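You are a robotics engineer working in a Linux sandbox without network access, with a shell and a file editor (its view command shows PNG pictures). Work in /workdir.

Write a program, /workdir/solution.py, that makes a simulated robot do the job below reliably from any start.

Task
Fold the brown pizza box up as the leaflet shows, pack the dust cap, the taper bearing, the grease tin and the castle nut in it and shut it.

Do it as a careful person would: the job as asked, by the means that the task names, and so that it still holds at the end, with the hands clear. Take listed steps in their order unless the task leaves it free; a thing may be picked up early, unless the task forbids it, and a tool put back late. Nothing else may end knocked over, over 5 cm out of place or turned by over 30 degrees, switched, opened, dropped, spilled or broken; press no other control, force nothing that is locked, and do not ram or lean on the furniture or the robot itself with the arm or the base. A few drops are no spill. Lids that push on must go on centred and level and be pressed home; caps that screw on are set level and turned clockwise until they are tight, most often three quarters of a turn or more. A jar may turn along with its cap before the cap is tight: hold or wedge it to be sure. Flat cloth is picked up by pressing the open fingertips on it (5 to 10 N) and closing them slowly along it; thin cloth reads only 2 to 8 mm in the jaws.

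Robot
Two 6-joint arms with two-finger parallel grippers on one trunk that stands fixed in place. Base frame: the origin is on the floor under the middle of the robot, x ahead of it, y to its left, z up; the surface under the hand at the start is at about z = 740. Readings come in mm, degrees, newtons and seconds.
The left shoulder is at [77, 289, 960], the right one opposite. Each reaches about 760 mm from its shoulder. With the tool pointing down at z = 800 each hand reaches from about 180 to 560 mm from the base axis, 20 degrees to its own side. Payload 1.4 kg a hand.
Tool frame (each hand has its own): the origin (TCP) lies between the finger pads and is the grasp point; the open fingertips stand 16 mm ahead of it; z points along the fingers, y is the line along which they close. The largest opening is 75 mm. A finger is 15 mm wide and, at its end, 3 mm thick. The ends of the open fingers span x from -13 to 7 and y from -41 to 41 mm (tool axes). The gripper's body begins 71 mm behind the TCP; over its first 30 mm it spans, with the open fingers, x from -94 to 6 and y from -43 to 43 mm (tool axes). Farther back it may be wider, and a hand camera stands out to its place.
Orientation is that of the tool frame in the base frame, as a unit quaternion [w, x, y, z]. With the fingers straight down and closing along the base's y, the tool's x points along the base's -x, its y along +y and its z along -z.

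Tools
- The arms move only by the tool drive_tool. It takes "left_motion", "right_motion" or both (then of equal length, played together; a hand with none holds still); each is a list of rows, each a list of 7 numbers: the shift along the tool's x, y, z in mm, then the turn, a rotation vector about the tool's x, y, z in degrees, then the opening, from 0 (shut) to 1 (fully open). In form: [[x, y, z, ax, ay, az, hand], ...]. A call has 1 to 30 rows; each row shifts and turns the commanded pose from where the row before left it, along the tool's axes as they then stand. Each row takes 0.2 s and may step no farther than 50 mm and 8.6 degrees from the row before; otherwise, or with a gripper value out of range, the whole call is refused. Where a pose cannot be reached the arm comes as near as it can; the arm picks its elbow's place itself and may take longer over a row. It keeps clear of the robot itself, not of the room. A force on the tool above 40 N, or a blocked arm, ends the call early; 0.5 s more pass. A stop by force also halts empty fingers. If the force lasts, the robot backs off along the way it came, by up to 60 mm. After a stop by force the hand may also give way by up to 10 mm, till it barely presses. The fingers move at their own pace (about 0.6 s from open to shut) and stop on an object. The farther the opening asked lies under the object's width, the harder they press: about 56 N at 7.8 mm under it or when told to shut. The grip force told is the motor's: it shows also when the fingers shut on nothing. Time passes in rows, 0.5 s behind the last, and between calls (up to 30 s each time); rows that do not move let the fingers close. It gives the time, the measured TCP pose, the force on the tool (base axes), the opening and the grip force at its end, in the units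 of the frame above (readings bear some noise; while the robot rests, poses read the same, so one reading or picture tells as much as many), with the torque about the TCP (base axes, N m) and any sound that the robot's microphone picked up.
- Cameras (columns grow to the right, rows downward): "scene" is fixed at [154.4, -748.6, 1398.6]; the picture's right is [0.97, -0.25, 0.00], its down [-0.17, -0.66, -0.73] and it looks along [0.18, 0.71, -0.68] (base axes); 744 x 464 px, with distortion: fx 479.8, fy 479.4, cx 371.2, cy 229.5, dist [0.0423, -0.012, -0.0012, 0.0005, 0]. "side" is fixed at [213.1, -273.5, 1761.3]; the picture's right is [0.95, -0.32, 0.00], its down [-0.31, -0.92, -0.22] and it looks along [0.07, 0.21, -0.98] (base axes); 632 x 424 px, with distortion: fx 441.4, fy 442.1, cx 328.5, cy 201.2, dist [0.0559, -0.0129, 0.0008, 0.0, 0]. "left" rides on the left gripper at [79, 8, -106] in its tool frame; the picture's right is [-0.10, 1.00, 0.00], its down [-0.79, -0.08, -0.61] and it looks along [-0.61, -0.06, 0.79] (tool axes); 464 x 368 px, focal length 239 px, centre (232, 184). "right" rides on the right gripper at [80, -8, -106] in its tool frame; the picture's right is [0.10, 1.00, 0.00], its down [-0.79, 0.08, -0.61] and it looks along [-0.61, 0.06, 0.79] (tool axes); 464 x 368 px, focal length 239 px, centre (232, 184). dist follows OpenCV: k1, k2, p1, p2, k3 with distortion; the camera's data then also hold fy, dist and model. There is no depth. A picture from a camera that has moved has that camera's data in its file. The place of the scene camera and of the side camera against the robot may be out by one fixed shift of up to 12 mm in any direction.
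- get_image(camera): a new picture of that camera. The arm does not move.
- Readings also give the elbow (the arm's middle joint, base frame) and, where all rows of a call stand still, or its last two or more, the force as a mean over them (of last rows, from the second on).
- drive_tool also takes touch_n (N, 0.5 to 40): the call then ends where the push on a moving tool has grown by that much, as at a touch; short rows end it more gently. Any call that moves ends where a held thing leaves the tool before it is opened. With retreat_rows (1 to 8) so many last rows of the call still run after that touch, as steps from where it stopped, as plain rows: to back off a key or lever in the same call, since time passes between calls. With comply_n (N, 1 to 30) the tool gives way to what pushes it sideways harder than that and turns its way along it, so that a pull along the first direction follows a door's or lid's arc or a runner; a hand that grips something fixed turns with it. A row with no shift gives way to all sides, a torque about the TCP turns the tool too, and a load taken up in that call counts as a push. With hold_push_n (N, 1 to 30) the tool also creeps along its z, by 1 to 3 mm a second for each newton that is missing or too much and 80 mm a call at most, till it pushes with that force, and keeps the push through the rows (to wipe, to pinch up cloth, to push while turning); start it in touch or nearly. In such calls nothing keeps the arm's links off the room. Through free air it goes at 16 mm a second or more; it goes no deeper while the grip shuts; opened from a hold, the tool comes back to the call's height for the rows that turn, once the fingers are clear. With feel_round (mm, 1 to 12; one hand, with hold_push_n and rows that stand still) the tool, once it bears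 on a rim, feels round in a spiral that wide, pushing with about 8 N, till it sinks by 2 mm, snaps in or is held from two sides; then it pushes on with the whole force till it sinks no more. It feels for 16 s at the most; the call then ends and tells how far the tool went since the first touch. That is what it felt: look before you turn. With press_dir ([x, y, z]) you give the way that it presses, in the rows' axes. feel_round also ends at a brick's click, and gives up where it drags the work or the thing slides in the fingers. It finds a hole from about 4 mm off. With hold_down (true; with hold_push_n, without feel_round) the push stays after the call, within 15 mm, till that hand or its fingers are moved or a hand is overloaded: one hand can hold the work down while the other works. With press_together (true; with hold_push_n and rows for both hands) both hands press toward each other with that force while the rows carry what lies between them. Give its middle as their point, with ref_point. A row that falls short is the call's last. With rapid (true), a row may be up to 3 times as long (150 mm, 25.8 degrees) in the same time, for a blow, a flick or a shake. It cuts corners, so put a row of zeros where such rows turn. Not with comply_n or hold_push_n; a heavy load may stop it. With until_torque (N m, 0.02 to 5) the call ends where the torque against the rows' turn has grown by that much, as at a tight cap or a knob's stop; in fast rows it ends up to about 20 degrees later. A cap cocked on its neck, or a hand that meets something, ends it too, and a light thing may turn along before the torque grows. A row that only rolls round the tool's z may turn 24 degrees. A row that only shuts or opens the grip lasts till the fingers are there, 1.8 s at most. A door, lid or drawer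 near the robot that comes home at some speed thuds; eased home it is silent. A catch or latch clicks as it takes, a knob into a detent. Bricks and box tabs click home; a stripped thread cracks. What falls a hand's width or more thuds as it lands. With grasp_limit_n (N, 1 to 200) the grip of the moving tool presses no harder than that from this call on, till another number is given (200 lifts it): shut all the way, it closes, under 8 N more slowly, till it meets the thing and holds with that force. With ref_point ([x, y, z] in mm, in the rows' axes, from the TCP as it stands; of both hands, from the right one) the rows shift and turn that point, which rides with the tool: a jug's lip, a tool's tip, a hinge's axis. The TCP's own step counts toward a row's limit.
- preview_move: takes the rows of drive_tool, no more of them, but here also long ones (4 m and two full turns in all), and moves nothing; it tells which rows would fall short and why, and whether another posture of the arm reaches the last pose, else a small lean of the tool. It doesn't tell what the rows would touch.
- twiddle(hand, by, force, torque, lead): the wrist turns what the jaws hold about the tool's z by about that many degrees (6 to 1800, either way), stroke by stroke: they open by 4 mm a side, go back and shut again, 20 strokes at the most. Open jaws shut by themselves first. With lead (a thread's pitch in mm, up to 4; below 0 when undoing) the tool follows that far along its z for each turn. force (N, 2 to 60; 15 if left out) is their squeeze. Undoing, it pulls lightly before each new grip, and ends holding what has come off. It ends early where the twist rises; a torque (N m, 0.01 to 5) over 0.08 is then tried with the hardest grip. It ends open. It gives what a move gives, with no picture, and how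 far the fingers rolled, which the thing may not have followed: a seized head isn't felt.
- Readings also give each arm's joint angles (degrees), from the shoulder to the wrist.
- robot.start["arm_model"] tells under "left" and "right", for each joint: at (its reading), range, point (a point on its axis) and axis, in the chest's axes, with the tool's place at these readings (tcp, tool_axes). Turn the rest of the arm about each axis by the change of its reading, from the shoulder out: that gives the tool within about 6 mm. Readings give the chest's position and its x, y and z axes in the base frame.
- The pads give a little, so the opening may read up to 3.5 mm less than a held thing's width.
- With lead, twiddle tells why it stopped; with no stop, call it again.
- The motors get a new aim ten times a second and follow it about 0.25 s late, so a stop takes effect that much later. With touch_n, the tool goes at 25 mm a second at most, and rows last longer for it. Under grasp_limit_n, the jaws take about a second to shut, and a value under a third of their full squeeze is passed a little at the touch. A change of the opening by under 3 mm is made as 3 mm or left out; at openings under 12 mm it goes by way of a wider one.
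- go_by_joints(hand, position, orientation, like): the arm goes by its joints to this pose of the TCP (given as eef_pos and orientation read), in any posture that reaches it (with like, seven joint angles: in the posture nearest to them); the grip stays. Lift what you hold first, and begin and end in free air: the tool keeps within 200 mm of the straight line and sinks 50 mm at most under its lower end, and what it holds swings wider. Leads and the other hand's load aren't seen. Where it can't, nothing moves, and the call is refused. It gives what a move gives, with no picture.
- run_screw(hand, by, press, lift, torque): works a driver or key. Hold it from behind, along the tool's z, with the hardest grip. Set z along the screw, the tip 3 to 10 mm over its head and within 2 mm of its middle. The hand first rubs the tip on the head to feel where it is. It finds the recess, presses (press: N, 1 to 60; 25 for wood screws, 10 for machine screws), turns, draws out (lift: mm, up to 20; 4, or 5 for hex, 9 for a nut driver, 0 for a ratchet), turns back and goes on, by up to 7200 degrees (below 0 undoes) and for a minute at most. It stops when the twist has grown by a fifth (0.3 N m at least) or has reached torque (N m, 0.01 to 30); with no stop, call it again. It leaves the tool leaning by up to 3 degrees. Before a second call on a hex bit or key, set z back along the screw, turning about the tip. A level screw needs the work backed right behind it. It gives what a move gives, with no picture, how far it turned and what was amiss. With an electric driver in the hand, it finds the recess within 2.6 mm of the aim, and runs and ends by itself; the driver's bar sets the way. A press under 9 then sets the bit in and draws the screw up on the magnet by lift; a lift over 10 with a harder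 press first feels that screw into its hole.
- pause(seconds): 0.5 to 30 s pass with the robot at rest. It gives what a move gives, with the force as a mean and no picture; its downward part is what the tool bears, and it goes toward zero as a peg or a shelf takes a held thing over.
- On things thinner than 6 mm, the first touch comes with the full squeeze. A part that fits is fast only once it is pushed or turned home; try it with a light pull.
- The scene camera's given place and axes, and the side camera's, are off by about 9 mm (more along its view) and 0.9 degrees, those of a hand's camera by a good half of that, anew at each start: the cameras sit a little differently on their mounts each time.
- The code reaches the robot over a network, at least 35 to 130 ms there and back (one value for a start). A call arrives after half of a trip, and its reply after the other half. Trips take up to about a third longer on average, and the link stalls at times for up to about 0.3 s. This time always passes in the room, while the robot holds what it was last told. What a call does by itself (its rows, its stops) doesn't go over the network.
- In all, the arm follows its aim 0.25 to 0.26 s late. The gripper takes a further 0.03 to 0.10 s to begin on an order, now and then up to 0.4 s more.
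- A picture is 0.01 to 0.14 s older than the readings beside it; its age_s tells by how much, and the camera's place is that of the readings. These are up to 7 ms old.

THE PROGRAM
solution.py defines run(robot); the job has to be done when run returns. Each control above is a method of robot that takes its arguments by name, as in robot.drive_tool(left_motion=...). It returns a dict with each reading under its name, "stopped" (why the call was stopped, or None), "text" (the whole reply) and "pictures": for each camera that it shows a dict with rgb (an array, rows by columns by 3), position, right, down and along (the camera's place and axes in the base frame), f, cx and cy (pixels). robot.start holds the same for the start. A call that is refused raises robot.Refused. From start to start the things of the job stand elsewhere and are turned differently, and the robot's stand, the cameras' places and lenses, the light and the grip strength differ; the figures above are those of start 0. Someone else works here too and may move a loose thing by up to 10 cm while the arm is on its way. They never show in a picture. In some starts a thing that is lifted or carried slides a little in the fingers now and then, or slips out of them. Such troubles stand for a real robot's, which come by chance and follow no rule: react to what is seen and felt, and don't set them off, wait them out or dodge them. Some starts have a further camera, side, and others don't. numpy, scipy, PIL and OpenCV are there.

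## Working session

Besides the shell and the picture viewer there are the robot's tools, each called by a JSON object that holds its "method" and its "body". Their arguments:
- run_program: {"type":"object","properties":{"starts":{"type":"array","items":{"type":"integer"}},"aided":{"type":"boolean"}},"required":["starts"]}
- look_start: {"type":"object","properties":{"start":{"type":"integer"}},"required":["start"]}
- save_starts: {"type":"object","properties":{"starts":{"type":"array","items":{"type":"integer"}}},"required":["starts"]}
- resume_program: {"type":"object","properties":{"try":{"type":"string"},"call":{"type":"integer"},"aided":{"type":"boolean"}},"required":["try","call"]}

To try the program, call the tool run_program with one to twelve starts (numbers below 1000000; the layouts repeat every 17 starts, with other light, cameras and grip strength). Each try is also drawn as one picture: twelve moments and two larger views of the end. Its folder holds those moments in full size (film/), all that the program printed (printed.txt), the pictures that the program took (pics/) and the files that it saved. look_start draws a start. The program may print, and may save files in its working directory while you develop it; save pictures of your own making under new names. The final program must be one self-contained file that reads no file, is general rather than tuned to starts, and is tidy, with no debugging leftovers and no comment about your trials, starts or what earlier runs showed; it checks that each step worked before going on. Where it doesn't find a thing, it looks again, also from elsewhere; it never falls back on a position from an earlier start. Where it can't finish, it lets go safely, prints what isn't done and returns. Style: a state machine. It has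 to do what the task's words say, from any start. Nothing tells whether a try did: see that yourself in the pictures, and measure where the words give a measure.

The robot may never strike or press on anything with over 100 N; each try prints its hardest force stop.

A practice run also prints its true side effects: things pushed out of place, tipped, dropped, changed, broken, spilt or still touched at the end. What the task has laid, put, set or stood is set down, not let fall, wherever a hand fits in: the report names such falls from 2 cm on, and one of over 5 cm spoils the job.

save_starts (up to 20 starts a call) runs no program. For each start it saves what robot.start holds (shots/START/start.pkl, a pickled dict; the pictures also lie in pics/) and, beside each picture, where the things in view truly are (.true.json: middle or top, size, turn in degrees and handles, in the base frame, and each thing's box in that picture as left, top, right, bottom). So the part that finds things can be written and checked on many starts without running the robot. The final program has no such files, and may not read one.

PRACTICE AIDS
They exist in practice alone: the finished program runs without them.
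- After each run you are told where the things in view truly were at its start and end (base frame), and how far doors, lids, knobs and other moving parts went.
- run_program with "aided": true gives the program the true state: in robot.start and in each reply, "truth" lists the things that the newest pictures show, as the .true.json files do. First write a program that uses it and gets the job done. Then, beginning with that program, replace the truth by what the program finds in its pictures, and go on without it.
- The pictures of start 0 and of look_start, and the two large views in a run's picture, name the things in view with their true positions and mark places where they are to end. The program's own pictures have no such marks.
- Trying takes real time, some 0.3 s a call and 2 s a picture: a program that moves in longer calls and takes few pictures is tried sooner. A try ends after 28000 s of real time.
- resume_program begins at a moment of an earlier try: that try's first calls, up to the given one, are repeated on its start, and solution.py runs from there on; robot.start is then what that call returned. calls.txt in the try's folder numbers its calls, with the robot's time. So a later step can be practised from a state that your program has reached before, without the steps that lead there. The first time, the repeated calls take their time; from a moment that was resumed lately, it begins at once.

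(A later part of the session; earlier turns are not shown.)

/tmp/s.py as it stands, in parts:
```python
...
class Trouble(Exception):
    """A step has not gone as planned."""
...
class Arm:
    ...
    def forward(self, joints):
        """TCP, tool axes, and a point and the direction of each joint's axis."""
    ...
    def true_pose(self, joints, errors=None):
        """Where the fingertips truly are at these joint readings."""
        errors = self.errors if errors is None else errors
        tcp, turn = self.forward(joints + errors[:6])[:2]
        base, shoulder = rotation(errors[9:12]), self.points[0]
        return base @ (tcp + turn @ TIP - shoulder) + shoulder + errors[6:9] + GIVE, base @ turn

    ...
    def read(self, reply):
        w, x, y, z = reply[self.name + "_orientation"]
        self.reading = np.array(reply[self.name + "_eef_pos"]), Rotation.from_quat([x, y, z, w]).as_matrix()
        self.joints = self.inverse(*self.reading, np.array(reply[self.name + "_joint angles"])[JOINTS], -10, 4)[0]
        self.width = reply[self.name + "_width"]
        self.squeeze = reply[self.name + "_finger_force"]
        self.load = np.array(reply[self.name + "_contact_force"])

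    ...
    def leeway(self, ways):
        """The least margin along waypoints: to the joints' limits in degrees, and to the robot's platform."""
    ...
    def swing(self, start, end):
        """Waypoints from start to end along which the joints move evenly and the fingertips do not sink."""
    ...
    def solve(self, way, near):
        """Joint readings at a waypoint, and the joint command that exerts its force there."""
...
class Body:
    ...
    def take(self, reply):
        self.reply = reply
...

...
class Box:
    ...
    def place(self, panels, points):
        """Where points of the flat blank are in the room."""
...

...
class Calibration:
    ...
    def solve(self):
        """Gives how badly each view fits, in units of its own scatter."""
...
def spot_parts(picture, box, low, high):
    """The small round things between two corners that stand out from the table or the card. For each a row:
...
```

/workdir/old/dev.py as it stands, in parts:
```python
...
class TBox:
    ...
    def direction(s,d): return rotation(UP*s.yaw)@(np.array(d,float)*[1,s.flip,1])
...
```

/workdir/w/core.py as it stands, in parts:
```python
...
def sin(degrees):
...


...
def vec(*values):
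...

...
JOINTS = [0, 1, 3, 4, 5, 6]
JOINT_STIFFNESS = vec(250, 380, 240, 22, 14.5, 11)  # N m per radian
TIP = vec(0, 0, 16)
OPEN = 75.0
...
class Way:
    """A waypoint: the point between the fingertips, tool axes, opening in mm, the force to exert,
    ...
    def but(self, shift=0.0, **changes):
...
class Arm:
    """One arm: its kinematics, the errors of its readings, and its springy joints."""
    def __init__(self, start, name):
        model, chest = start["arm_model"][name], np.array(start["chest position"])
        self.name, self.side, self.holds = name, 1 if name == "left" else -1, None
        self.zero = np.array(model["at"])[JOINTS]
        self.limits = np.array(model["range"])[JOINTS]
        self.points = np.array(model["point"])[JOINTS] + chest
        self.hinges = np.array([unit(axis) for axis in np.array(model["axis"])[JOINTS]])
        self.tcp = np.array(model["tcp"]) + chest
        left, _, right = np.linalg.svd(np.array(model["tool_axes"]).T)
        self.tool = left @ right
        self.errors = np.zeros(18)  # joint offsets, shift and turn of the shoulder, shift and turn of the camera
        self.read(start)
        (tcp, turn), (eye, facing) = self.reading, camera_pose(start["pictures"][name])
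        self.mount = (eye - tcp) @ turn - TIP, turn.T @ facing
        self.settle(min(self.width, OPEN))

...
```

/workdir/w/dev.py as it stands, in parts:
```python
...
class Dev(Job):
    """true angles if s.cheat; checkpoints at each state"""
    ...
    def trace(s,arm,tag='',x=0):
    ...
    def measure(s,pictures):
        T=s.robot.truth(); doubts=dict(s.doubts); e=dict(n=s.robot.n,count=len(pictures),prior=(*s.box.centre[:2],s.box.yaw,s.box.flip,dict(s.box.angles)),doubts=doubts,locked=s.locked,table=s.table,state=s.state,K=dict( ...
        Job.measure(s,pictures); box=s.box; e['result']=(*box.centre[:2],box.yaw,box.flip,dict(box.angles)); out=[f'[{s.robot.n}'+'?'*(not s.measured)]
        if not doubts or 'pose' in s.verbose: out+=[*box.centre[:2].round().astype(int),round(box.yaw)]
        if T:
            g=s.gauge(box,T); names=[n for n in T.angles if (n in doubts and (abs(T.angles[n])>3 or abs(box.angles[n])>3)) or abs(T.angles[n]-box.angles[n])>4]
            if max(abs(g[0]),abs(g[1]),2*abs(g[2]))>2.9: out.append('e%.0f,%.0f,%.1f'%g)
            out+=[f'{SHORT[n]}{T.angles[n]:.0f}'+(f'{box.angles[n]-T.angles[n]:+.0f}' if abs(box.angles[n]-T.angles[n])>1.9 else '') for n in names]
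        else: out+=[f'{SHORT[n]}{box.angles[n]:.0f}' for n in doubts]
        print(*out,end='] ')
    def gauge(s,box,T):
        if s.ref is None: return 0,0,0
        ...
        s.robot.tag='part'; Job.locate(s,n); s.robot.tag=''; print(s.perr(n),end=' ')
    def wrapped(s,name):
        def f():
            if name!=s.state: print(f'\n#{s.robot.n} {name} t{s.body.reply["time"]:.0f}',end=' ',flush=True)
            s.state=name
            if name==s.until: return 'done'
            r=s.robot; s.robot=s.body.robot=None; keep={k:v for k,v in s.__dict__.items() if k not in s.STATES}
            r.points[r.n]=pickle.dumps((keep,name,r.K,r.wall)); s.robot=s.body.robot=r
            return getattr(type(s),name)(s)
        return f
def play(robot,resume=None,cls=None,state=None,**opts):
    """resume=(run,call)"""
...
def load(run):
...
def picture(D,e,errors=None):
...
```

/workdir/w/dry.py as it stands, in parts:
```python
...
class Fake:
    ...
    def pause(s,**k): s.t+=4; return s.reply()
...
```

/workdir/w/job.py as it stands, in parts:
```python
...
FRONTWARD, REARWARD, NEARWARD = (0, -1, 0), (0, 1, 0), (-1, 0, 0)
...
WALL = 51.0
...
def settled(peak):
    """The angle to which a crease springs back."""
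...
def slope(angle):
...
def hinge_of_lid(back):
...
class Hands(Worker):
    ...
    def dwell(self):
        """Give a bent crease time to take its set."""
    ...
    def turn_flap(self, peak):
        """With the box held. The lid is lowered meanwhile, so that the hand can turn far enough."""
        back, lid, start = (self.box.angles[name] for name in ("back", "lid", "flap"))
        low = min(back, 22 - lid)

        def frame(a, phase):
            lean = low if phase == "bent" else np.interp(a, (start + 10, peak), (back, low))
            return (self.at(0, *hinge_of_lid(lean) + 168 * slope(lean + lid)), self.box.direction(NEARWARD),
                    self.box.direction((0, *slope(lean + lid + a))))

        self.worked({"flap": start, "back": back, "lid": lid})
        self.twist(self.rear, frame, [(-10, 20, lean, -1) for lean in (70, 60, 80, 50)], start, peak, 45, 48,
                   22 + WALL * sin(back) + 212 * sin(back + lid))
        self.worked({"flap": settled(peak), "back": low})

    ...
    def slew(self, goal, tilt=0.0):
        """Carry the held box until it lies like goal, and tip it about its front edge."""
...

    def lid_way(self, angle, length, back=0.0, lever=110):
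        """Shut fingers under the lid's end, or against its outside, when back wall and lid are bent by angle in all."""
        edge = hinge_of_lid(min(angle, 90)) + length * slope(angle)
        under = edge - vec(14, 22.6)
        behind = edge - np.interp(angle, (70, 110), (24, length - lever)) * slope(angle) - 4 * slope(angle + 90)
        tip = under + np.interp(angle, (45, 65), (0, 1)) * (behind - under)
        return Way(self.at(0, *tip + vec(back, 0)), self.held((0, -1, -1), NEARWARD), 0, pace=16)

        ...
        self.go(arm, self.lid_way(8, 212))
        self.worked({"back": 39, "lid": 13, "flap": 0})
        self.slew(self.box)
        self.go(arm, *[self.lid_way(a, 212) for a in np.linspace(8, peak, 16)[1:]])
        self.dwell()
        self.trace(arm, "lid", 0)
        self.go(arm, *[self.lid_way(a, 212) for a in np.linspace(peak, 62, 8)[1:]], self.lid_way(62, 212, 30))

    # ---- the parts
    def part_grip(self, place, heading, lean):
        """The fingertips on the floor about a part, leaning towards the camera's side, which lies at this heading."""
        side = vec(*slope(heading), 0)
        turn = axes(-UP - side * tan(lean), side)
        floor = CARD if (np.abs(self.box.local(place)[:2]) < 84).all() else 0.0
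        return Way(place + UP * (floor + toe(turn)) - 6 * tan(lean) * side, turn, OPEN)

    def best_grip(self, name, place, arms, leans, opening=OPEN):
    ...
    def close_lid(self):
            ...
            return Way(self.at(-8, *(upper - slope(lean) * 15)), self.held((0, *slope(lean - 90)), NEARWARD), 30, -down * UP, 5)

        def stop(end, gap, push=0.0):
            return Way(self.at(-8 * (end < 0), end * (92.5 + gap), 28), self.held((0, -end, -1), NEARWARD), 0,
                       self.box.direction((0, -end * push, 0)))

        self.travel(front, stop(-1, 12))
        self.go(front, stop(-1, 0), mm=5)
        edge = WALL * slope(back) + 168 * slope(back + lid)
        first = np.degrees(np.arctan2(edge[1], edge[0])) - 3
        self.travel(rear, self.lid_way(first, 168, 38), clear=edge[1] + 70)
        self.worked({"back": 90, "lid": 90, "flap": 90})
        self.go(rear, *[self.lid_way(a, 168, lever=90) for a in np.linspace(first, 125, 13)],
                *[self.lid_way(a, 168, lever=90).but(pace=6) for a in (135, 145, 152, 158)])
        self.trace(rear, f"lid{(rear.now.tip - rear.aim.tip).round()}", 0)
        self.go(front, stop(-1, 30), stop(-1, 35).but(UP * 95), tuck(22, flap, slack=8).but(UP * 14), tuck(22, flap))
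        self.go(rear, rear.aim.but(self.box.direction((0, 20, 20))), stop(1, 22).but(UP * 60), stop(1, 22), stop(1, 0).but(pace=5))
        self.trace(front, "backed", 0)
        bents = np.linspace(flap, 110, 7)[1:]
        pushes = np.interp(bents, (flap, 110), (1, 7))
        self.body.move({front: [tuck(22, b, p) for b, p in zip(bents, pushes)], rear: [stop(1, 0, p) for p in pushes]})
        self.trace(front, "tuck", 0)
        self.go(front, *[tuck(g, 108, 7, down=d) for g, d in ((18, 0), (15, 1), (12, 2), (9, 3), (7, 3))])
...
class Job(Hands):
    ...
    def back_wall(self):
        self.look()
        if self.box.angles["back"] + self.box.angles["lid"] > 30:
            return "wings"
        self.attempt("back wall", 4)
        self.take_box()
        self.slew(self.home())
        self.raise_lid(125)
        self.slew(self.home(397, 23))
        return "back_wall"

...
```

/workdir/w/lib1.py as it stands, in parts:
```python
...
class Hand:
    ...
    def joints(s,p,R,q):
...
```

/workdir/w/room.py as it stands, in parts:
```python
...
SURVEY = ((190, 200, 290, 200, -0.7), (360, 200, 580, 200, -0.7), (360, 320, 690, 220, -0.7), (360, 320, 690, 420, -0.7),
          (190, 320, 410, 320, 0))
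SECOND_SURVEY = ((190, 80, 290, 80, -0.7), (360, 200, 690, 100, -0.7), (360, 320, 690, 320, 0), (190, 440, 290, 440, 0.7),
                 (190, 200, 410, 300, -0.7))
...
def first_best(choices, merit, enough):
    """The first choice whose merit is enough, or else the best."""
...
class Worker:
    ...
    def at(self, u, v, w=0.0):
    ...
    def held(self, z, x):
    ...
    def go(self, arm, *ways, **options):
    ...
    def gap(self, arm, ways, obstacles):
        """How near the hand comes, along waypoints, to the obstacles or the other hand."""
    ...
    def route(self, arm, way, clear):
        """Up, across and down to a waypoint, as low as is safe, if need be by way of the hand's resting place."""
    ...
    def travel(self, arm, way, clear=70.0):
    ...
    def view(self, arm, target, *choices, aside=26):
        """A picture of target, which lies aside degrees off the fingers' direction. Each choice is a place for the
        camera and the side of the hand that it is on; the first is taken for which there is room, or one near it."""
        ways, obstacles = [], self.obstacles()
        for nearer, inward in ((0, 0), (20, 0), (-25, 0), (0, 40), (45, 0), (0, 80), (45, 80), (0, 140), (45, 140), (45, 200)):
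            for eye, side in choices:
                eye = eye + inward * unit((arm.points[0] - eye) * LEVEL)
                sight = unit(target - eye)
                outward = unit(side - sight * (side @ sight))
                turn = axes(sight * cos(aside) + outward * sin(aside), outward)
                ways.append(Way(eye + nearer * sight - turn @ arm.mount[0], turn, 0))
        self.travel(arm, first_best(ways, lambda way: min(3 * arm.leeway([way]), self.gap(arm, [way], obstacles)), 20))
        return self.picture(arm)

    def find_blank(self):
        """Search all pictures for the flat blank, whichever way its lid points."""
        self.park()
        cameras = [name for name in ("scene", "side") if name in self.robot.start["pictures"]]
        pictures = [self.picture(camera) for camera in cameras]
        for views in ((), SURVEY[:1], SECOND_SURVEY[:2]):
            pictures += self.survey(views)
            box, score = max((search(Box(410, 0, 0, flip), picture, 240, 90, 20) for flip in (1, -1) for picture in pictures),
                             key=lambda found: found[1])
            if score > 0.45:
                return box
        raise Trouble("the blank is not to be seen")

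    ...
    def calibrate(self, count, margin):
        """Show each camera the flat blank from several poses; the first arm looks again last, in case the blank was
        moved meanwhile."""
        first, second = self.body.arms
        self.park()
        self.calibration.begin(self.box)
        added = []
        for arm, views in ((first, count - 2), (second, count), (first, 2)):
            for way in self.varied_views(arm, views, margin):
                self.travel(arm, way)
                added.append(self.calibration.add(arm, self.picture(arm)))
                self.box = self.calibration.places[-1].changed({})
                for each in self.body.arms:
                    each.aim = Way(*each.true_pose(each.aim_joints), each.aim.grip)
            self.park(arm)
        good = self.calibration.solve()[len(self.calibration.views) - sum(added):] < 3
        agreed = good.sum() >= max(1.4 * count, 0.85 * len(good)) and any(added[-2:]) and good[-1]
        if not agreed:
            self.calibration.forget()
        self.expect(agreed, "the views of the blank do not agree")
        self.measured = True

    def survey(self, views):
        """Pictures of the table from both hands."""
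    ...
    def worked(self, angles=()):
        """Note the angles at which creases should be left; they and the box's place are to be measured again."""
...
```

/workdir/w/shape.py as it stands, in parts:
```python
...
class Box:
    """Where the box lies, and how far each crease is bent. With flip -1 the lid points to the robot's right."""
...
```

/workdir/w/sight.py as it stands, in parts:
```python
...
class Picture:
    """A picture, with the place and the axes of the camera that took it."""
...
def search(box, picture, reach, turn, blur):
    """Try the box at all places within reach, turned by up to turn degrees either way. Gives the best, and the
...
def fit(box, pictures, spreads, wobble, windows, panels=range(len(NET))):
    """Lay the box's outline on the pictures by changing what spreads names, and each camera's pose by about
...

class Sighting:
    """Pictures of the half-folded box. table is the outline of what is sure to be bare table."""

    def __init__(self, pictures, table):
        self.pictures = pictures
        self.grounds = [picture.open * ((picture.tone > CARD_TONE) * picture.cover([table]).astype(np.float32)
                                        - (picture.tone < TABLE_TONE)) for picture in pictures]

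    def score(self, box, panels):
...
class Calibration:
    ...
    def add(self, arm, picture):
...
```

View /workdir/w/o.png

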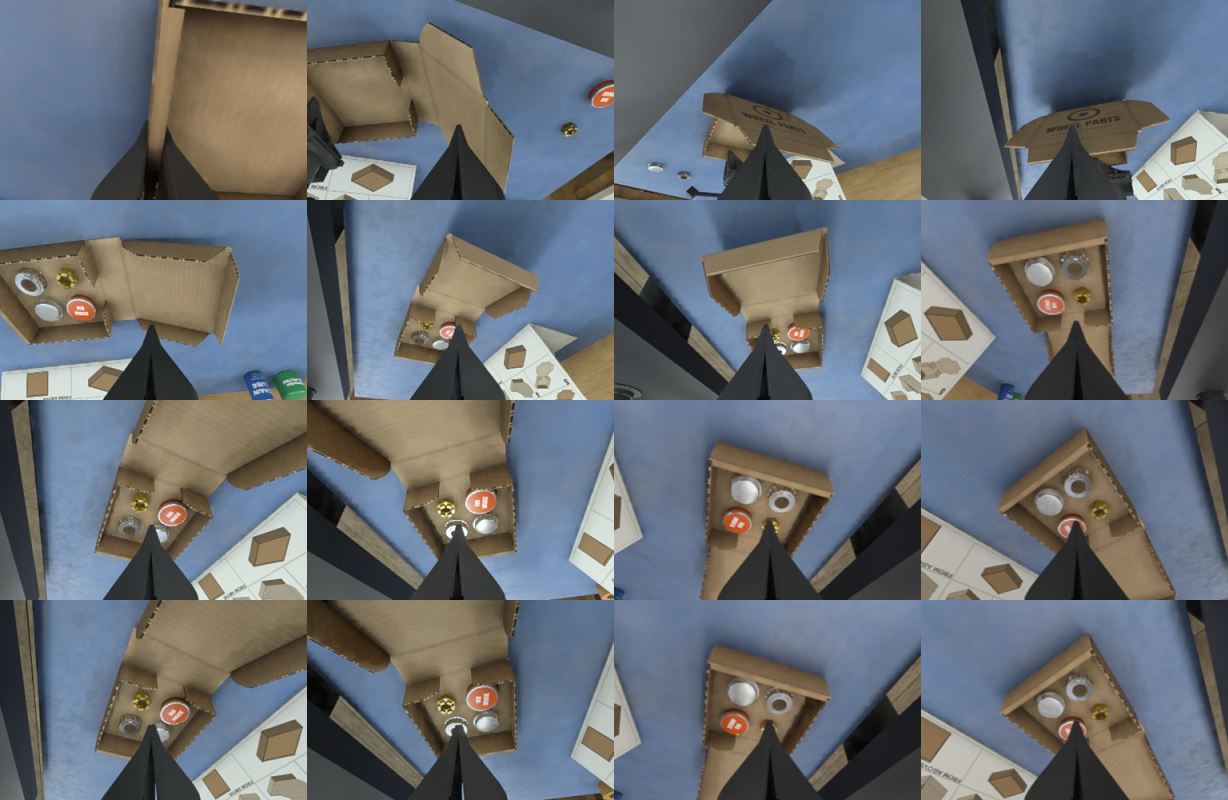

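```bash
cd /workdir; python3 - <<'E'
import re
p='w/job.py'; t=open(p).read()
a=t.index('    def lid_way('); b=t.index('    # ---- the parts')
t=t[:a]+'''    def lid_way(self, back, lid, reach, clear=0.0, rise=30.0):
        """Shut fingers against the lid's outside, reach mm from its crease, or clear mm behind that place."""
        angle = back + lid
        face = max(angle, rise + 10)
        tip = hinge_of_lid(back) + (reach + 22) * slope(angle) - 22 * slope(face) - 4 * slope(face + 90)
        return Way(self.at(0, *tip + vec(clear, 0)), self.held((0, *-slope(rise)), NEARWARD), 0, pace=14)

    def lift_lid(self, back, lid, length, last):
        """From under its end carry the lid up, let it spring back, and push on close to its crease until the back
        wall stands and the lid is bent by last. Under load the fingers only ever slide outward: a push along the
        lid would fold the lid's crease instead of the back wall's."""
        rest, upright = 56 - lid, 90 - lid / 2
        ways = [self.lid_way(b, lid, length - np.interp(b, (back, upright), (24, 17))) for b in np.linspace(back, upright, 10)]
        ways += [self.lid_way(b, lid, length - 17, 10 * (b == rest)) for b in np.linspace(upright, rest, 5)[1:]]
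        ways += [self.lid_way(rest, lid, 40, 10)]
        ways += [self.lid_way(b, lid, np.interp(b, (rest, 90), (40, 62)), rise=np.interp(b, (rest, 90), (30, 38)))
                 for b in np.linspace(rest, 90, 6)]
        ways += [self.lid_way(90, a, np.interp(a, (lid, 68), (62, 90)), rise=np.interp(a, (lid, 68), (38, 45))).but(pace=7)
                 for a in np.linspace(lid, last, 6)[1:]]
        self.go(self.rear, *ways)

    def raise_lid(self):
        """Tip the held box so that the lid leaves the table, get under it, and carry it up past the upright."""
        arm, lid = self.rear, self.box.angles["lid"]
        self.slew(self.box, tilt=13)
        self.travel(arm, self.lid_way(11 - lid, lid, 188, 42))
        self.go(arm, self.lid_way(11 - lid, lid, 188))
        self.worked({"back": 39, "lid": 13, "flap": 0})
        self.slew(self.box)
        self.lift_lid(11 - lid, lid, 212, 35)
        self.dwell()
        self.trace(arm, "lid", 0)
        self.go(arm, *[self.lid_way(b, a, 75) for b, a in ((90, 25), (78, 18), (62, 14), (48, 13))],
                self.lid_way(45, 13, 110, 20), self.lid_way(45, 13, 200, 35))

'''+t[b:]
a=t.index('        edge = WALL * slope(back) + 168'); b=t.index('        self.trace(rear, f"lid{')
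t=t[:a]+'''        self.travel(rear, self.lid_way(back - 3, lid, 144, 42), clear=WALL * sin(back) + 168 * sin(back + lid) + 70)
        self.worked({"back": 90, "lid": 90, "flap": 90})
        self.lift_lid(back - 3, lid, 168, 68)
'''+t[b:]
t=t.replace("self.raise_lid(125)","self.raise_lid()")
t=t.replace('''        low = min(back, 22 - lid)

        def frame(a, phase):
            lean = low if phase == "bent" else np.interp(a, (start + 10, peak), (back, low))
            return (self.at(0, *hinge_of_lid(lean) + 168 * slope(lean + lid)), self.box.direction(NEARWARD),
                    self.box.direction((0, *slope(lean + lid + a))))
''','''        low = {"back": min(back, 10), "lid": min(lid, 12)}

        def frame(a, phase):
            share = 1 if phase == "bent" else np.interp(a, (start + 10, peak), (0, 1))
            wall, whole = back + share * (low["back"] - back), back + lid + share * (sum(low.values()) - back - lid)
            return (self.at(0, *hinge_of_lid(wall) + 168 * slope(whole)), self.box.direction(NEARWARD),
                    self.box.direction((0, *slope(whole + a))))
''').replace('self.worked({"flap": settled(peak), "back": low})','self.worked({"flap": settled(peak), **low})')
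open(p,'w').write(t)
p='w/room.py'; t=open(p).read()
a=t.index('        for views in ((), SURVEY[:1]'); b=t.index('        raise Trouble("the blank is not')
t=t[:a]+'''        for views in (SURVEY[:1], SECOND_SURVEY[:2]):
            pictures += self.survey(views)
            box, score, _ = max((spot_blank(pictures, flip) for flip in (1, -1)), key=lambda found: found[2])
            if score > 0.4:
                return box
'''+t[b:]
open(p,'w').write(t)
p='w/sight.py'; t=open(p).read()
t=t.replace('''class Sighting:''','''def spot_blank(pictures, flip):
    """The flat blank's likeliest place, how well it shows there, and how many points of its outline fit closely."""
    box, score = max((search(Box(410, 0, 0, flip), picture, 240, 90, 20) for picture in pictures), key=lambda found: found[1])
    fits = [fit(search(box, picture, 60, 10, 12)[0], [picture], {}, (30, 5), (20, 12, 6, 3, 2)) for picture in pictures]
    return box, score, sum(count for *_, count in fits)


class Sighting:''')
open(p,'w').write(t)
E
cat > /tmp/a.py <<'E'
import sys; sys.path.insert(0,'/workdir/w')
from dev import *
for n in range(17):
    S=pickle.load(open(f'/workdir/shots/{n}/start.pkl','rb'))
    P=[Picture(S['pictures'][c],Arm(S,c) if c in('left','right') else None) for c in S['pictures'] if c!='side']
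    print(n,[(round(float(s),2),c) for _,s,c in (spot_blank(P,f) for f in(1,-1))],end='; ')
E
OMP_NUM_THREADS=1 python3 /tmp/a.py; cat w/dry.py
```

```text
0 [(0.84, 806), (0.72, 358)]; 1 [(0.8, 738), (0.61, 375)]; 2 [(0.59, 483), (0.46, 253)]; 3 [(0.76, 579), (0.67, 298)]; 4 [(0.71, 392), (0.87, 820)]; 5 [(0.73, 608), (0.62, 251)]; 6 [(0.9, 633), (0.74, 288)]; 7 [(0.99, 840), (0.79, 347)]; 8 [(0.69, 571), (0.28, 303)]; 9 [(0.65, 317), (0.84, 651)]; 10 [(0.62, 394), (0.61, 235)]; 11 [(0.74, 369), (0.87, 812)]; 12 [(0.96, 837), (0.88, 403)]; 13 [(0.59, 497), (0.54, 313)]; 14 [(0.8, 728), (0.76, 356)]; 15 [(0.82, 681), (0.71, 330)]; 16 [(0.75, 707), (0.63, 322)]; """kinematic dry run of the job: python3 w/dry.py START [START...]"""
import sys,pickle,os,inspect; sys.path.insert(0,'/workdir/w')
from dev import *
from ortho import truth
EDGE={3:325,1:285,11:270,12:265,13:255,14:250,4:245,2:150,8:150,9:150,10:150,16:160}
class Fake:
    Refused=RuntimeError
    def __init__(s,S):
        s.start=pickle.load(open(f'/workdir/shots/{S}/start.pkl','rb')); s.K={t['name'].replace('brown pizza box','').strip():t for t in truth(S).values()}; s.arms={h:Arm(s.start,h) for h in('left','right')}; s.t=0; s.n=0; s.pics=0
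    def reply(s):
        r=dict(text='',stopped=None,truth=[],time=s.t)
        for h,a in s.arms.items():
            x,y,z,w=Rotation.from_matrix(a.command[1]).as_quat(); q=np.zeros(7); q[JOINTS]=a.aim_joints
            r.update({h+'_eef_pos':a.command[0],h+'_orientation':[w,x,y,z],h+'_joint angles':q,h+'_width':a.width,h+'_finger_force':0,h+'_contact_force':[0,0,0]})
        return r
    def drive_tool(s,**k):
        for h,a in s.arms.items():
            for r in k.get(h+'_motion',[]):
                p,T=a.command; a.command=p+T@r[:3],T@rotation(r[3:6]); a.width=75*r[6]; a.aim_joints=a.inverse(*a.command,a.aim_joints)[0]
        s.t+=.6+.2*max(len(k.get(h+'_motion',[])) for h in s.arms); s.n+=1
        return s.reply()
    def pause(s,**k): s.t+=4; return s.reply()
class Dry(Job):
    def trace(s,*a): pass
    def expect(s,ok,why):
        if not any(w in why for w in('jaws','slipped','landed')): Job.expect(ok,why)
    def land(s,a,w,h): Job.land(s,a,w,h); return 0
    def picture(s,c): s.robot.pics+=1; return Picture(s.robot.start['pictures']['left'])
    def measure(s,p): s.measured=True; s.doubts={}
    def find_blank(s): s.park(); return true_box(s.robot.K,0)
    def calibrate(s,c,m):
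        for a in s.body.arms:
            V=s.varied_views(a,c,m); len(V)<c and print('views',len(V)); [s.travel(a,w) for w in V]; s.park(a)
    def find_parts(s):
        s.survey(SURVEY); s.parts={n:vec(*s.robot.K[n]['centre'][:2],TABLE) for n in PARTS}; s.edge=EDGE.get(S,200); ys=np.arange(-220,220,12)
        s.wall=wall_points(ys,ys*0+s.edge+400,.33,270); g=grid((90,-720),(900,720),12,TABLE); s.not_table=cKDTree(g[(g[...,0]<s.edge)|(np.abs(g[...,1])>650)])
    def sight_part(s,*a): return True
    def seat(s): Job.seat(s); s.body.clicks=2
    def let_go(s): raise SystemExit
    def put(s,a,w,c): a.width=50; Job.put(s,a,w,c)
def one():
    f=Fake(S); j=Dry(f); plan=j.body.plan; low={}
    def checked(paths,*a):
        who=[x.function for x in inspect.stack(0) if x.function not in('checked','move','go','travel','braced','ease_back','follow','twist')][0]
        ob=j.obstacles(box=False,but=None)
        for arm,p in paths.items():
            g=j.gap(arm,p,cKDTree(j.wall)) if len(paths)==1 else 99; l=arm.leeway(p)
            if (g<-5 or l<-3) and os.environ.get('V'): print(who,[x.function for x in inspect.stack(0)][3:8],g,l,arm.name,arm.aim.tip,p[-1].tip,arm.aim_joints,[round(j.gap(arm,[w],cKDTree(j.wall))) for w in p])
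            if g<2: low[who+' gap']=min(low.get(who+' gap',99),round(g))
            if l<1.5: low[who+' lee']=min(low.get(who+' lee',99),round(l))
        return plan(paths,*a)
    j.body.plan=checked; take=j.body.take
    def exact(r):
        take(r)
        return r
    mv=j.body.move
    def move(paths,*a,**k):
        mv(paths,*a,**k)
        for arm in paths: arm.joints=arm.aim_joints
    j.body.move=move; j.body.take=lambda r:j.body.__setattr__('reply',r) or [setattr(a,'width',50 if a.holds in PARTS else r[a.name+'_width']) for a in j.body.arms] and r
    t=time.time()
    try: j.run()
    except SystemExit: print([f.name for f in traceback.extract_tb(sys.exc_info()[1].__context__.__traceback__)][1:-1])
    print(S,'t',round(f.t),'calls',f.n,'pics',f.pics,'cpu',round(time.time()-t),low,[k for k in j.tries if k in PARTS],flush=True)
for S in map(int,sys.argv[1:]): one()
```

```bash
cd /workdir; python3 - <<'E'
p='w/room.py'; t=open(p).read()
t=t.replace('''        self.travel(arm, first_best(ways, lambda way: min(3 * arm.leeway([way]), self.gap(arm, [way], obstacles)), 20))
        return self.picture(arm)
''','''        return self.picture_from(arm, first_best(ways, lambda way: min(3 * arm.leeway([way]), self.gap(arm, [way], obstacles)), 20))

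    def picture_from(self, arm, way):
        self.go(arm, *self.route(arm, way, 70.0), way, way)
        return self.picture(arm)
''').replace('''                self.travel(arm, way)
                added.append(self.calibration.add(arm, self.picture(arm)))''','''                added.append(self.calibration.add(arm, self.picture_from(arm, way)))''')
open(p,'w').write(t)
E
export OMP_NUM_THREADS=1 OPENBLAS_NUM_THREADS=1; python3 w/dry.py 7 3 & python3 w/dry.py 9 2; wait
cat > solution.py <<'E'
import sys; sys.path.insert(0,'/workdir/w')
from dev import *
class Far(Dev):
    def clearing(s):
        a=s.body.arms[1]; s.robot.tag='far'
        def at(j):
            w=Way(*a.true_pose(vec(*j)),0); s.go(a,*a.swing(a.aim,w),w)
            for k in range(2):
                p=s.picture(a); sp=spot_parts(p,s.box,(560,-400),(800,-270)); r=s.body.reply
                print(s.robot.n,a.joints[1:4].round(),a.load.round(),np.round(r['right_moment'],1),[np.round(x[:2]) for x in sp][:1],end=' | ')
                s.body.take(s.robot.pause(seconds=2))
            print()
        for j in [(-2,20,85,55),(-2,30,72,56),(-2,34,60,59),(-2,42,48,66),(-2,50,36,70),(-2,56,26,74),(-2,34,60,59),(-2,30,72,56),(-2,20,85,55),(-2,30,72,70),(-2,34,60,59)]: at((*j,90,-1))
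        return 'done'
def run(robot):
    if robot.start['time']<200: play(robot,resume=('068_start3',69),cls=Far)
    else: play(robot,resume=('068_start7',445),verbose=('back_wall','shutting'))
E
```

```text
9 t 1180 calls 441 pics 89 cpu 27 {'heave gap': -2, 'rock gap': -2} ['dust cap', 'taper bearing', 'castle nut']
7 t 1189 calls 453 pics 90 cpu 27 {'heave gap': -2, 'rock gap': -2} ['dust cap', 'taper bearing', 'grease tin', 'castle nut']
2 t 1171 calls 441 pics 89 cpu 26 {'heave gap': -2, 'rock gap': -3} ['dust cap', 'taper bearing', 'castle nut']
3 t 1206 calls 454 pics 90 cpu 32 {'rock gap': 0, 'close_lid lee': 1} ['dust cap', 'taper bearing', 'grease tin', 'castle nut']
```

{"method": "resume_program", "body": {"try": "068_start3", "call": 69, "aided": true}}

```text
start 3: the program ran to its end; ended at 196 s after 56 calls; force stops 0; side effects: none; picture: runs/069_start3/film.png
truly, at the start (base frame, mm): brown pizza box middle [530.0, -97.0, 741.0], turned 21.0 degrees; dust cap middle [521.0, -421.0, 749.0], turned -79.0 degrees; brown pizza box inside top [530.0, -95.0, 743.0], turned 21.0 degrees; taper bearing middle [678.0, -329.0, 749.0], turned 164.0 degrees; grease tin middle [432.0, 371.0, 749.0], turned -6.0 degrees; castle nut middle [602.0, 299.0, 749.0], turned 162.0 degrees; brown pizza box left side middle [428.0, -136.0, 741.0], turned to 0.0 degrees (shut 90.0, open 0.0); brown pizza box left front ear middle [470.0, -243.0, 741.0], turned to -0.0 degrees (shut 90.0, open 0.0); brown pizza box left back ear middle [387.0, -30.0, 741.0], turned to 0.0 degrees (shut 90.0, open 0.0); brown pizza box front wall middle [572.0, -204.0, 741.0], turned to -0.0 degrees (shut 90.0, open 0.0); brown pizza box wall top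 middle [582.0, -231.0, 741.0], turned to -0.0 degrees (shut 90.0, open 0.0); brown pizza box back wall middle [489.0, 10.0, 741.0], turned to -0.0 degrees (shut 90.0, open 0.0); brown pizza box inner wall middle [592.0, -257.0, 741.0], turned to -0.0 degrees (shut 90.0, open 0.0); brown pizza box left lid wing middle [356.0, 80.0, 741.0], turned to 0.0 degrees (shut 90.0, open 0.0); brown pizza box lid flap middle [412.0, 210.0, 741.0], turned to 0.0 degrees (shut 90.0, open 0.0); brown pizza box right side middle [633.0, -57.0, 741.0], turned to 0.0 degrees (shut 90.0, open 0.0)
truly, at the end (base frame, mm): brown pizza box middle [530.0, -97.0, 741.0], turned 21.0 degrees; dust cap middle [521.0, -421.0, 749.0], turned -79.0 degrees; brown pizza box inside top [530.0, -95.0, 743.0], turned 21.0 degrees; taper bearing middle [678.0, -329.0, 749.0], turned 164.0 degrees; grease tin middle [432.0, 371.0, 749.0], turned -6.0 degrees; castle nut middle [602.0, 299.0, 749.0], turned 162.0 degrees; brown pizza box lid flap middle [412.0, 210.0, 741.0], turned to 0.0 degrees (shut 90.0, open 0.0); brown pizza box left front ear middle [470.0, -243.0, 741.0], turned to -0.0 degrees (shut 90.0, open 0.0); brown pizza box left side middle [428.0, -136.0, 741.0], turned to 0.0 degrees (shut 90.0, open 0.0); brown pizza box left lid wing middle [356.0, 80.0, 741.0], turned to 0.0 degrees (shut 90.0, open 0.0); brown pizza box lid middle [450.0, 113.0, 741.0], turned to 0.0 degrees (shut 90.0, open 0.0); brown pizza box wall top middle [582.0, -231.0, 741.0], turned to -0.0 degrees (shut 90.0, open 0.0); brown pizza box inner wall middle [592.0, -257.0, 741.0], turned to -0.0 degrees (shut 90.0, open 0.0); brown pizza box front wall middle [572.0, -204.0, 741.0], turned to -0.0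 degrees (shut 90.0, open 0.0); brown pizza box right lid wing middle [541.0, 151.0, 741.0], turned to 0.0 degrees (shut 90.0, open 0.0); brown pizza box left back ear middle [387.0, -30.0, 741.0], turned to 0.0 degrees (shut 90.0, open 0.0)
truly, parts that move: brown pizza box left side turns from 90 (shut) to 0 (open) degrees: 0 at the start, 0 to 0 on the way, 0 at the end; brown pizza box left front ear turns from 90 (shut) to 0 (open) degrees: -0 at the start, -0 to -0 on the way, -0 at the end; brown pizza box left back ear turns from 90 (shut) to 0 (open) degrees: 0 at the start, 0 to 0 on the way, 0 at the end; brown pizza box front wall turns from 90 (shut) to 0 (open) degrees: -0 at the start, -0 to -0 on the way, -0 at the end; brown pizza box wall top turns from 90 (shut) to 0 (open) degrees: -0 at the start, -0 to -0 on the way, -0 at the end; brown pizza box back wall turns from 90 (shut) to 0 (open) degrees: -0 at the start, -0 to -0 on the way, -0 at the end; brown pizza box inner wall turns from 90 (shut) to 0 (open) degrees: -0 at the start, -0 to -0 on the way, -0 at the end; brown pizza box left lid wing turns from 90 (shut) to 0 (open) degrees: 0 at the start, 0 to 0 on the way, 0 at the end

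#69 clearing t119 71 [20. 85. 55.] [-5. -0. -2.] [0.  0.1 0. ] [] | 73 [20. 85. 55.] [-5.  1. -1.] [0.  0.  0.1] [] | 
76 [30. 72. 55.] [-6.  0. -2.] [ 0. -0. -0.] [array([ 666., -327.])] | 78 [30. 72. 55.] [-4.  0. -1.] [ 0. -0. -0.] [array([ 666., -327.])] | 
81 [34. 60. 59.] [-7.  0. -2.] [ 0. -0.  0.] [array([ 667., -328.])] | 83 [34. 60. 59.] [-6. -0. -2.] [ 0. -0. -0.] [array([ 667., -327.])] | 
86 [42. 48. 65.] [-10.   0.  -3.] [ 0.  -0.1  0. ] [array([ 670., -328.])] | 88 [42. 48. 66.] [-6.  0. -1.] [ 0. -0. -0.] [array([ 668., -327.])] | 
91 [50. 35. 70.] [-7.  1. -4.] [ 0.  -0.1 -0. ] [array([ 672., -330.])] | 93 [50. 35. 70.] [-8.  0. -3.] [ 0. -0. -0.] [array([ 670., -329.])] | 
96 [55. 27. 73.] [-7.  0. -2.] [ 0. -0.  0.] [array([ 721., -333.])] | 98 [56. 25. 74.] [-6.  1. -2.] [-0. -0. -0.] [array([ 678., -330.])] | 
101 [35. 60. 60.] [ 9. -1.  3.] [0. 0. 0.] [array([ 586., -323.])] | 103 [34. 60. 60.] [ 5. -1.  2.] [0.  0.1 0. ] [array([ 669., -327.])] | 
106 [30. 71. 57.] [ 8. -1.  2.] [-0.   0.1  0. ] [array([ 662., -328.])] | 108 [30. 72. 57.] [5. 1. 1.] [0. 0. 0.] [array([ 662., -328.])] | 
111 [21. 84. 55.] [ 5. -0.  1.] [ 0.   0.1 -0. ] [] | 113 [21. 84. 55.] [ 4. -0.  1.] [0. 0. 0.] [] | 
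116 [30. 71. 70.] [-6. -0. -2.] [-0.  -0.1  0. ] [] | 118 [30. 71. 70.] [-5.  0. -1.] [-0. -0.  0.] [] | 
121 [34. 59. 60.] [-9.  0. -3.] [0. 0. 0.] [array([ 666., -328.])] | 123 [34. 60. 60.] [-5. -0. -1.] [ 0.  0. -0.] [array([ 666., -328.])] | 

end #125 t196 cpu1
```

```bash
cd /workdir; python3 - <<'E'
p='w/core.py'; t=open(p).read()
t=t.replace('''        self.limits = np.array(model["range"])[JOINTS]
''','''        self.limits = np.array(model["range"], float)[JOINTS]
        self.limits[2, 0] = LEAST_ELBOW
''').replace('''TIP = vec(0, 0, 16)''','''LEAST_ELBOW = 30.0  # degrees; with a straighter arm the readings cannot be trusted
TIP = vec(0, 0, 16)''')
open(p,'w').write(t)
E
export OMP_NUM_THREADS=1 OPENBLAS_NUM_THREADS=1; (python3 w/dry.py 0 1 3 4 5 6 8 10 11 12 13 14 15 16 > /tmp/dry.txt 2>&1 &)
```

```text
(no output)
```

{"method": "resume_program", "body": {"try": "068_start7", "call": 445, "aided": true}}

```text
start 7: the program crashed; ended at 965 s after 0 calls; force stops 0; side effects: none; picture: runs/070_start7/film.png
truly, at the start (base frame, mm): brown pizza box middle [433.0, -53.0, 741.0], turned 0.0 degrees; dust cap middle [291.0, -372.0, 749.0], turned -15.0 degrees; brown pizza box inside top [433.0, -51.0, 743.0], turned 0.0 degrees; taper bearing middle [398.0, -391.0, 749.0], turned -2.0 degrees; grease tin middle [548.0, 400.0, 749.0], turned -127.0 degrees; castle nut middle [306.0, 323.0, 749.0], turned 110.0 degrees; brown pizza box left front ear middle [323.0, -167.0, 741.0], turned to -0.0 degrees (shut 90.0, open 0.0); brown pizza box wall top middle [433.0, -196.0, 741.0], turned to -0.0 degrees (shut 90.0, open 0.0); brown pizza box front wall middle [433.0, -168.0, 741.0], turned to -0.0 degrees (shut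 90.0, open 0.0); brown pizza box inner wall middle [432.0, -225.0, 741.0], turned to -0.0 degrees (shut 90.0, open 0.0); brown pizza box left side middle [323.0, -52.0, 741.0], turned to 0.0 degrees (shut 90.0, open 0.0); brown pizza box left back ear middle [324.0, 62.0, 741.0], turned to 0.0 degrees (shut 90.0, open 0.0); brown pizza box right front ear middle [542.0, -168.0, 741.0], turned to -0.0 degrees (shut 90.0, open 0.0); brown pizza box left lid wing middle [335.0, 175.0, 741.0], turned to 0.0 degrees (shut 90.0, open 0.0); brown pizza box back wall middle [434.0, 62.0, 741.0], turned to -0.0 degrees (shut 90.0, open 0.0); brown pizza box right side middle [543.0, -53.0, 741.0], turned to 0.0 degrees (shut 90.0, open 0.0)
truly, at the end (base frame, mm): brown pizza box middle [369.0, -61.0, 742.0], turned -1.0 degrees; dust cap middle [299.0, -423.0, 749.0], turned -9.0 degrees; brown pizza box inside top [369.0, -59.0, 743.0], turned -1.0 degrees; taper bearing middle [404.0, -422.0, 749.0], turned -5.0 degrees; grease tin middle [247.0, 399.0, 750.0], turned -80.0 degrees; castle nut middle [350.0, 403.0, 749.0], turned 108.0 degrees; brown pizza box lid flap middle [372.0, 268.0, 741.0], turned to 0.0 degrees (shut 90.0, open 0.0); brown pizza box wall top middle [368.0, -147.0, 792.0], turned to 94.8 degrees (shut 90.0, open 0.0); brown pizza box left front ear middle [313.0, -146.0, 767.0], turned to 89.6 degrees (shut 90.0, open 0.0); brown pizza box left lid wing middle [272.0, 168.0, 742.0], turned to 0.0 degrees (shut 90.0, open 0.0); brown pizza box front wall middle [368.0, -150.0, 767.0], turned to 89.5 degrees (shut 90.0, open 0.0); brown pizza box inner wall middle [368.0, -143.0, 767.0], turned to 84.3 degrees (shut 90.0, open 0.0); brown pizza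 box lid middle [371.0, 163.0, 741.0], turned to 0.0 degrees (shut 90.0, open 0.0); brown pizza box right front ear middle [423.0, -147.0, 767.0], turned to 89.6 degrees (shut 90.0, open 0.0); brown pizza box left side middle [285.0, -60.0, 767.0], turned to 90.3 degrees (shut 90.0, open 0.0); brown pizza box right lid wing middle [471.0, 166.0, 742.0], turned to 1.3 degrees (shut 90.0, open 0.0)
truly, parts that move: brown pizza box left front ear turns from 90 (shut) to 0 (open) degrees: -0 at the start, -77.1 to 152 on the way, 89.6 at the end; brown pizza box wall top turns from 90 (shut) to 0 (open) degrees: -0 at the start, -0 to 98 on the way, 94.8 at the end; brown pizza box front wall turns from 90 (shut) to 0 (open) degrees: -0 at the start, -0.1 to 90.5 on the way, 89.5 at the end; brown pizza box inner wall turns from 90 (shut) to 0 (open) degrees: -0 at the start, -0 to 109.5 on the way, 84.3 at the end; brown pizza box left side turns from 90 (shut) to 0 (open) degrees: 0 at the start, 0 to 160.5 on the way, 90.3 at the end; brown pizza box left back ear turns from 90 (shut) to 0 (open) degrees: 0 at the start, -77 to 152.3 on the way, 88.2 at the end; brown pizza box right front ear turns from 90 (shut) to 0 (open) degrees: -0 at the start, -75.2 to 151.6 on the way, 89.6 at the end; brown pizza box left lid wing turns from 90 (shut) to 0 (open) degrees: 0 at the start, 0 to 0 on the way, 0 at the end
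Traceback (most recent call last):
  File "solution.py", line 17, in run
    else: play(robot,resume=('068_start7',445),verbose=('back_wall','shutting'))
          ~~~~^^^^^^^^^^^^^^^^^^^^^^^^^^^^^^^^^^^^^^^^^^^^^^^^^^^^^^^^^^^^^^^^^^
  File "/workdir/w/dev.py", line 75, in play
    D=load(resume[0]); j=cls.__new__(cls); keep,first,spy.K,spy.wall=pickle.loads(D['points'][resume[1]]); j.__dict__.update(keep); spy.n=resume[1]; spy.start=D['start']; j.robot=j.body.robot=spy
                                                                                  ~~~~~~~~~~~^^^^^^^^^^^
KeyError: 445
```

```bash
cd /workdir; cat /tmp/dry.txt; python3 - <<'E'
p='w/dev.py'; t=open(p).read()
t=t.replace('''            r=s.robot; s.robot=s.body.robot=None; keep={k:v for k,v in s.__dict__.items() if k not in s.STATES}
            r.points[r.n]=pickle.dumps((keep,name,r.K,r.wall)); s.robot=s.body.robot=r
''','''            s.checkpoint()
''').replace('''    def wrapped(s,name):''','''    def checkpoint(s):
        r=s.robot; s.robot=s.body.robot=None; keep={k:v for k,v in s.__dict__.items() if k not in s.STATES}
        r.points[r.n]=pickle.dumps((keep,s.state,r.K,r.wall)); s.robot=s.body.robot=r
    def wrapped(s,name):''').replace('''        print(*out,end='] ')
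''','''        print(*out,end='] '); s.checkpoint()
''')
open(p,'w').write(t)
import sys; sys.path.insert(0,'/workdir/w')
from dev import *
D=load('068_start7'); keep,first,K,wall=pickle.loads(D['points'][435]); L=[l for l in D['looks'] if l['n']==445][0]
j=Dev.__new__(Dev); j.__dict__.update(keep); j.box=Box(*L['result']); j.doubts={}; j.measured=True; j.locked=L['locked']
for a in j.body.arms:
    w=j.rest(a).but(grip=0); a.limits=a.limits.astype(float); a.limits[2,0]=30
    q,l=a.solve(w,vec(0,0,110,60,90,0)); a.aim,a.aim_joints,a.command=w,q,a.forward(l)[:2]; a.joints=q; print(q)
D['points'][445]=pickle.dumps((j.__dict__,'back_wall',L['K'],L['wall']))
pickle.dump(D,open('runs/068_start7/shots.pkl','wb'))
E
python3 - <<'E'
import sys; sys.path.insert(0,'/workdir/w')
from dev import *
print(445 in load('068_start7')['points'])
E
```

```text
0 t 1177 calls 440 pics 89 cpu 23 {'heave gap': -2, 'rock gap': -2} ['taper bearing', 'grease tin', 'castle nut']
1 t 1174 calls 440 pics 89 cpu 23 {'heave gap': -2, 'rock gap': -2} ['dust cap', 'taper bearing', 'castle nut']
3 t 1205 calls 455 pics 90 cpu 28 {'rock gap': 0, 'close_lid lee': 1} ['dust cap', 'taper bearing', 'grease tin', 'castle nut']
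4 t 1201 calls 455 pics 90 cpu 24 {'heave gap': -2, 'rock gap': -2} ['dust cap', 'taper bearing', 'grease tin', 'castle nut']
5 t 1192 calls 441 pics 89 cpu 23 {'heave gap': -2, 'rock gap': -2} ['dust cap', 'taper bearing', 'castle nut']
6 t 1169 calls 429 pics 88 cpu 27 {'heave gap': -3, 'rock gap': -3} ['taper bearing', 'grease tin']
8 t 1191 calls 441 pics 89 cpu 28 {'heave gap': -2, 'rock gap': -2} ['dust cap', 'taper bearing', 'castle nut']
10 t 1177 calls 443 pics 89 cpu 28 {'heave gap': -2, 'rock gap': -2} ['taper bearing', 'grease tin', 'castle nut']
11 t 1190 calls 454 pics 90 cpu 29 {'heave gap': -2, 'rock gap': -3} ['dust cap', 'taper bearing', 'grease tin', 'castle nut']
12 t 1180 calls 440 pics 89 cpu 27 {'park lee': 0, 'heave gap': -2, 'rock gap': -2} ['dust cap', 'taper bearing', 'castle nut']
13 t 1174 calls 443 pics 89 cpu 29 {'park lee': 0, 'pick gap': 1, 'heave gap': -2, 'rock gap': -3} ['dust cap', 'grease tin', 'castle nut']
14 t 1191 calls 454 pics 90 cpu 29 {'heave gap': -2, 'rock gap': -3} ['dust cap', 'taper bearing', 'grease tin', 'castle nut']
15 t 1195 calls 443 pics 89 cpu 27 {'heave gap': -2, 'rock gap': -2} ['dust cap', 'taper bearing', 'grease tin']
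16 t 1141 calls 427 pics 88 cpu 25 {'heave gap': -2, 'rock gap': -3} ['taper bearing', 'castle nut']
[ -5.1  -0.5 110.8  73.   88.4 -30.2]
[ -5.7   1.6 109.2  76.2  89.3 -29.7]
True
```

{"method": "resume_program", "body": {"try": "068_start7", "call": 445, "aided": true}}

```text
start 7: the program ran to its end; ended at 1213 s after 89 calls; force stops 0; side effects: none; picture: runs/071_start7/film.png
truly, at the start (base frame, mm): brown pizza box middle [433.0, -53.0, 741.0], turned 0.0 degrees; dust cap middle [291.0, -372.0, 749.0], turned -15.0 degrees; brown pizza box inside top [433.0, -51.0, 743.0], turned 0.0 degrees; taper bearing middle [398.0, -391.0, 749.0], turned -2.0 degrees; grease tin middle [548.0, 400.0, 749.0], turned -127.0 degrees; castle nut middle [306.0, 323.0, 749.0], turned 110.0 degrees; brown pizza box left front ear middle [323.0, -167.0, 741.0], turned to -0.0 degrees (shut 90.0, open 0.0); brown pizza box wall top middle [433.0, -196.0, 741.0], turned to -0.0 degrees (shut 90.0, open 0.0); brown pizza box front wall middle [433.0, -168.0, 741.0], turned to -0.0 degrees (shut 90.0, open 0.0); brown pizza box inner wall middle [432.0, -225.0, 741.0], turned to -0.0 degrees (shut 90.0, open 0.0); brown pizza box left side middle [323.0, -52.0, 741.0], turned to 0.0 degrees (shut 90.0, open 0.0); brown pizza box left back ear middle [324.0, 62.0, 741.0], turned to 0.0 degrees (shut 90.0, open 0.0); brown pizza box right front ear middle [542.0, -168.0, 741.0], turned to -0.0 degrees (shut 90.0, open 0.0); brown pizza box left lid wing middle [335.0, 175.0, 741.0], turned to 0.0 degrees (shut 90.0, open 0.0); brown pizza box back wall middle [434.0, 62.0, 741.0], turned to -0.0 degrees (shut 90.0, open 0.0); brown pizza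 box right side middle [543.0, -53.0, 741.0], turned to 0.0 degrees (shut 90.0, open 0.0)
truly, at the end (base frame, mm): brown pizza box middle [376.0, -62.0, 741.0], turned 23.0 degrees; dust cap middle [299.0, -423.0, 749.0], turned -9.0 degrees; brown pizza box inside top [375.0, -61.0, 743.0], turned 23.0 degrees; taper bearing middle [404.0, -422.0, 749.0], turned -5.0 degrees; grease tin middle [247.0, 399.0, 750.0], turned -80.0 degrees; castle nut middle [350.0, 403.0, 749.0], turned 108.0 degrees; brown pizza box lid flap middle [272.0, 183.0, 902.0], turned to -7.4 degrees (shut 90.0, open 0.0); brown pizza box right lid wing middle [379.0, 133.0, 847.0], turned to 91.7 degrees (shut 90.0, open 0.0); brown pizza box lid middle [302.0, 113.0, 831.0], turned to 8.8 degrees (shut 90.0, open 0.0); brown pizza box wall top middle [410.0, -141.0, 793.0], turned to 90.3 degrees (shut 90.0, open 0.0); brown pizza box left lid wing middle [209.0, 76.0, 833.0], turned to 0.0 degrees (shut 90.0, open 0.0); brown pizza box front wall middle [411.0, -144.0, 767.0], turned to 89.4 degrees (shut 90.0, open 0.0); brown pizza box inner wall middle [408.0, -138.0, 767.0], turned to 88.9 degrees (shut 90.0, open 0.0); brown pizza box left side middle [299.0, -95.0, 767.0], turned to 90.3 degrees (shut 90.0, open 0.0); brown pizza box back wall middle [333.0, 39.0, 757.0], turned to 35.9 degrees (shut 90.0, open 0.0); brown pizza box right back ear middle [393.0, 40.0, 767.0], turned to 87.3 degrees (shut 90.0, open 0.0)
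truly, parts that move: brown pizza box left front ear turns from 90 (shut) to 0 (open) degrees: -0 at the start, -0 to 89.6 on the way, 89.6 at the end; brown pizza box wall top turns from 90 (shut) to 0 (open) degrees: -0 at the start, -0 to 94.8 on the way, 90.3 at the end; brown pizza box front wall turns from 90 (shut) to 0 (open) degrees: -0 at the start, -0 to 90.4 on the way, 89.4 at the end; brown pizza box inner wall turns from 90 (shut) to 0 (open) degrees: -0 at the start, -0 to 89.3 on the way, 88.9 at the end; brown pizza box left side turns from 90 (shut) to 0 (open) degrees: 0 at the start, 0 to 90.3 on the way, 90.3 at the end; brown pizza box left back ear turns from 90 (shut) to 0 (open) degrees: 0 at the start, 0 to 90 on the way, 88.1 at the end; brown pizza box right front ear turns from 90 (shut) to 0 (open) degrees: -0 at the start, -0 to -0 on the way, -0 at the end; brown pizza box left lid wing turns from 90 (shut) to 0 (open) degrees: 0 at the start, 0 to 0 on the way, 0 at the end

#445 back_wall t948 lid(0 w0 F1) [466 B39 L9] 
#466 wings t1022 [481 B36 L9 fw92] wings: left hand out of reach, approached as far as the arm can: row 2 (row 2: the arm would meet the robot's body; short by 4.0 mm and 0.0 degrees)
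[494 B36-8 L9+10 nw0+4] [505 397 -60 24 B36-8 L9+10] wings: left hand out of reach, approached as far as the arm can: row 3 (row 3: the arm would meet the robot's body; short by 8.0 mm and 0.0 degrees)
[518 B36-7 L9+9 nw0+4] [529 396 -59 24 B36-8 L9+10] wings: left hand out of reach, approached as far as the arm can: row 2 (row 2: the arm would meet the robot's body; short by 4.0 mm and 0.0 degrees)
Not done: fold the wings in, fold the flap in, pack the parts, shut the lid.

end #534 t1213 cpu27
```

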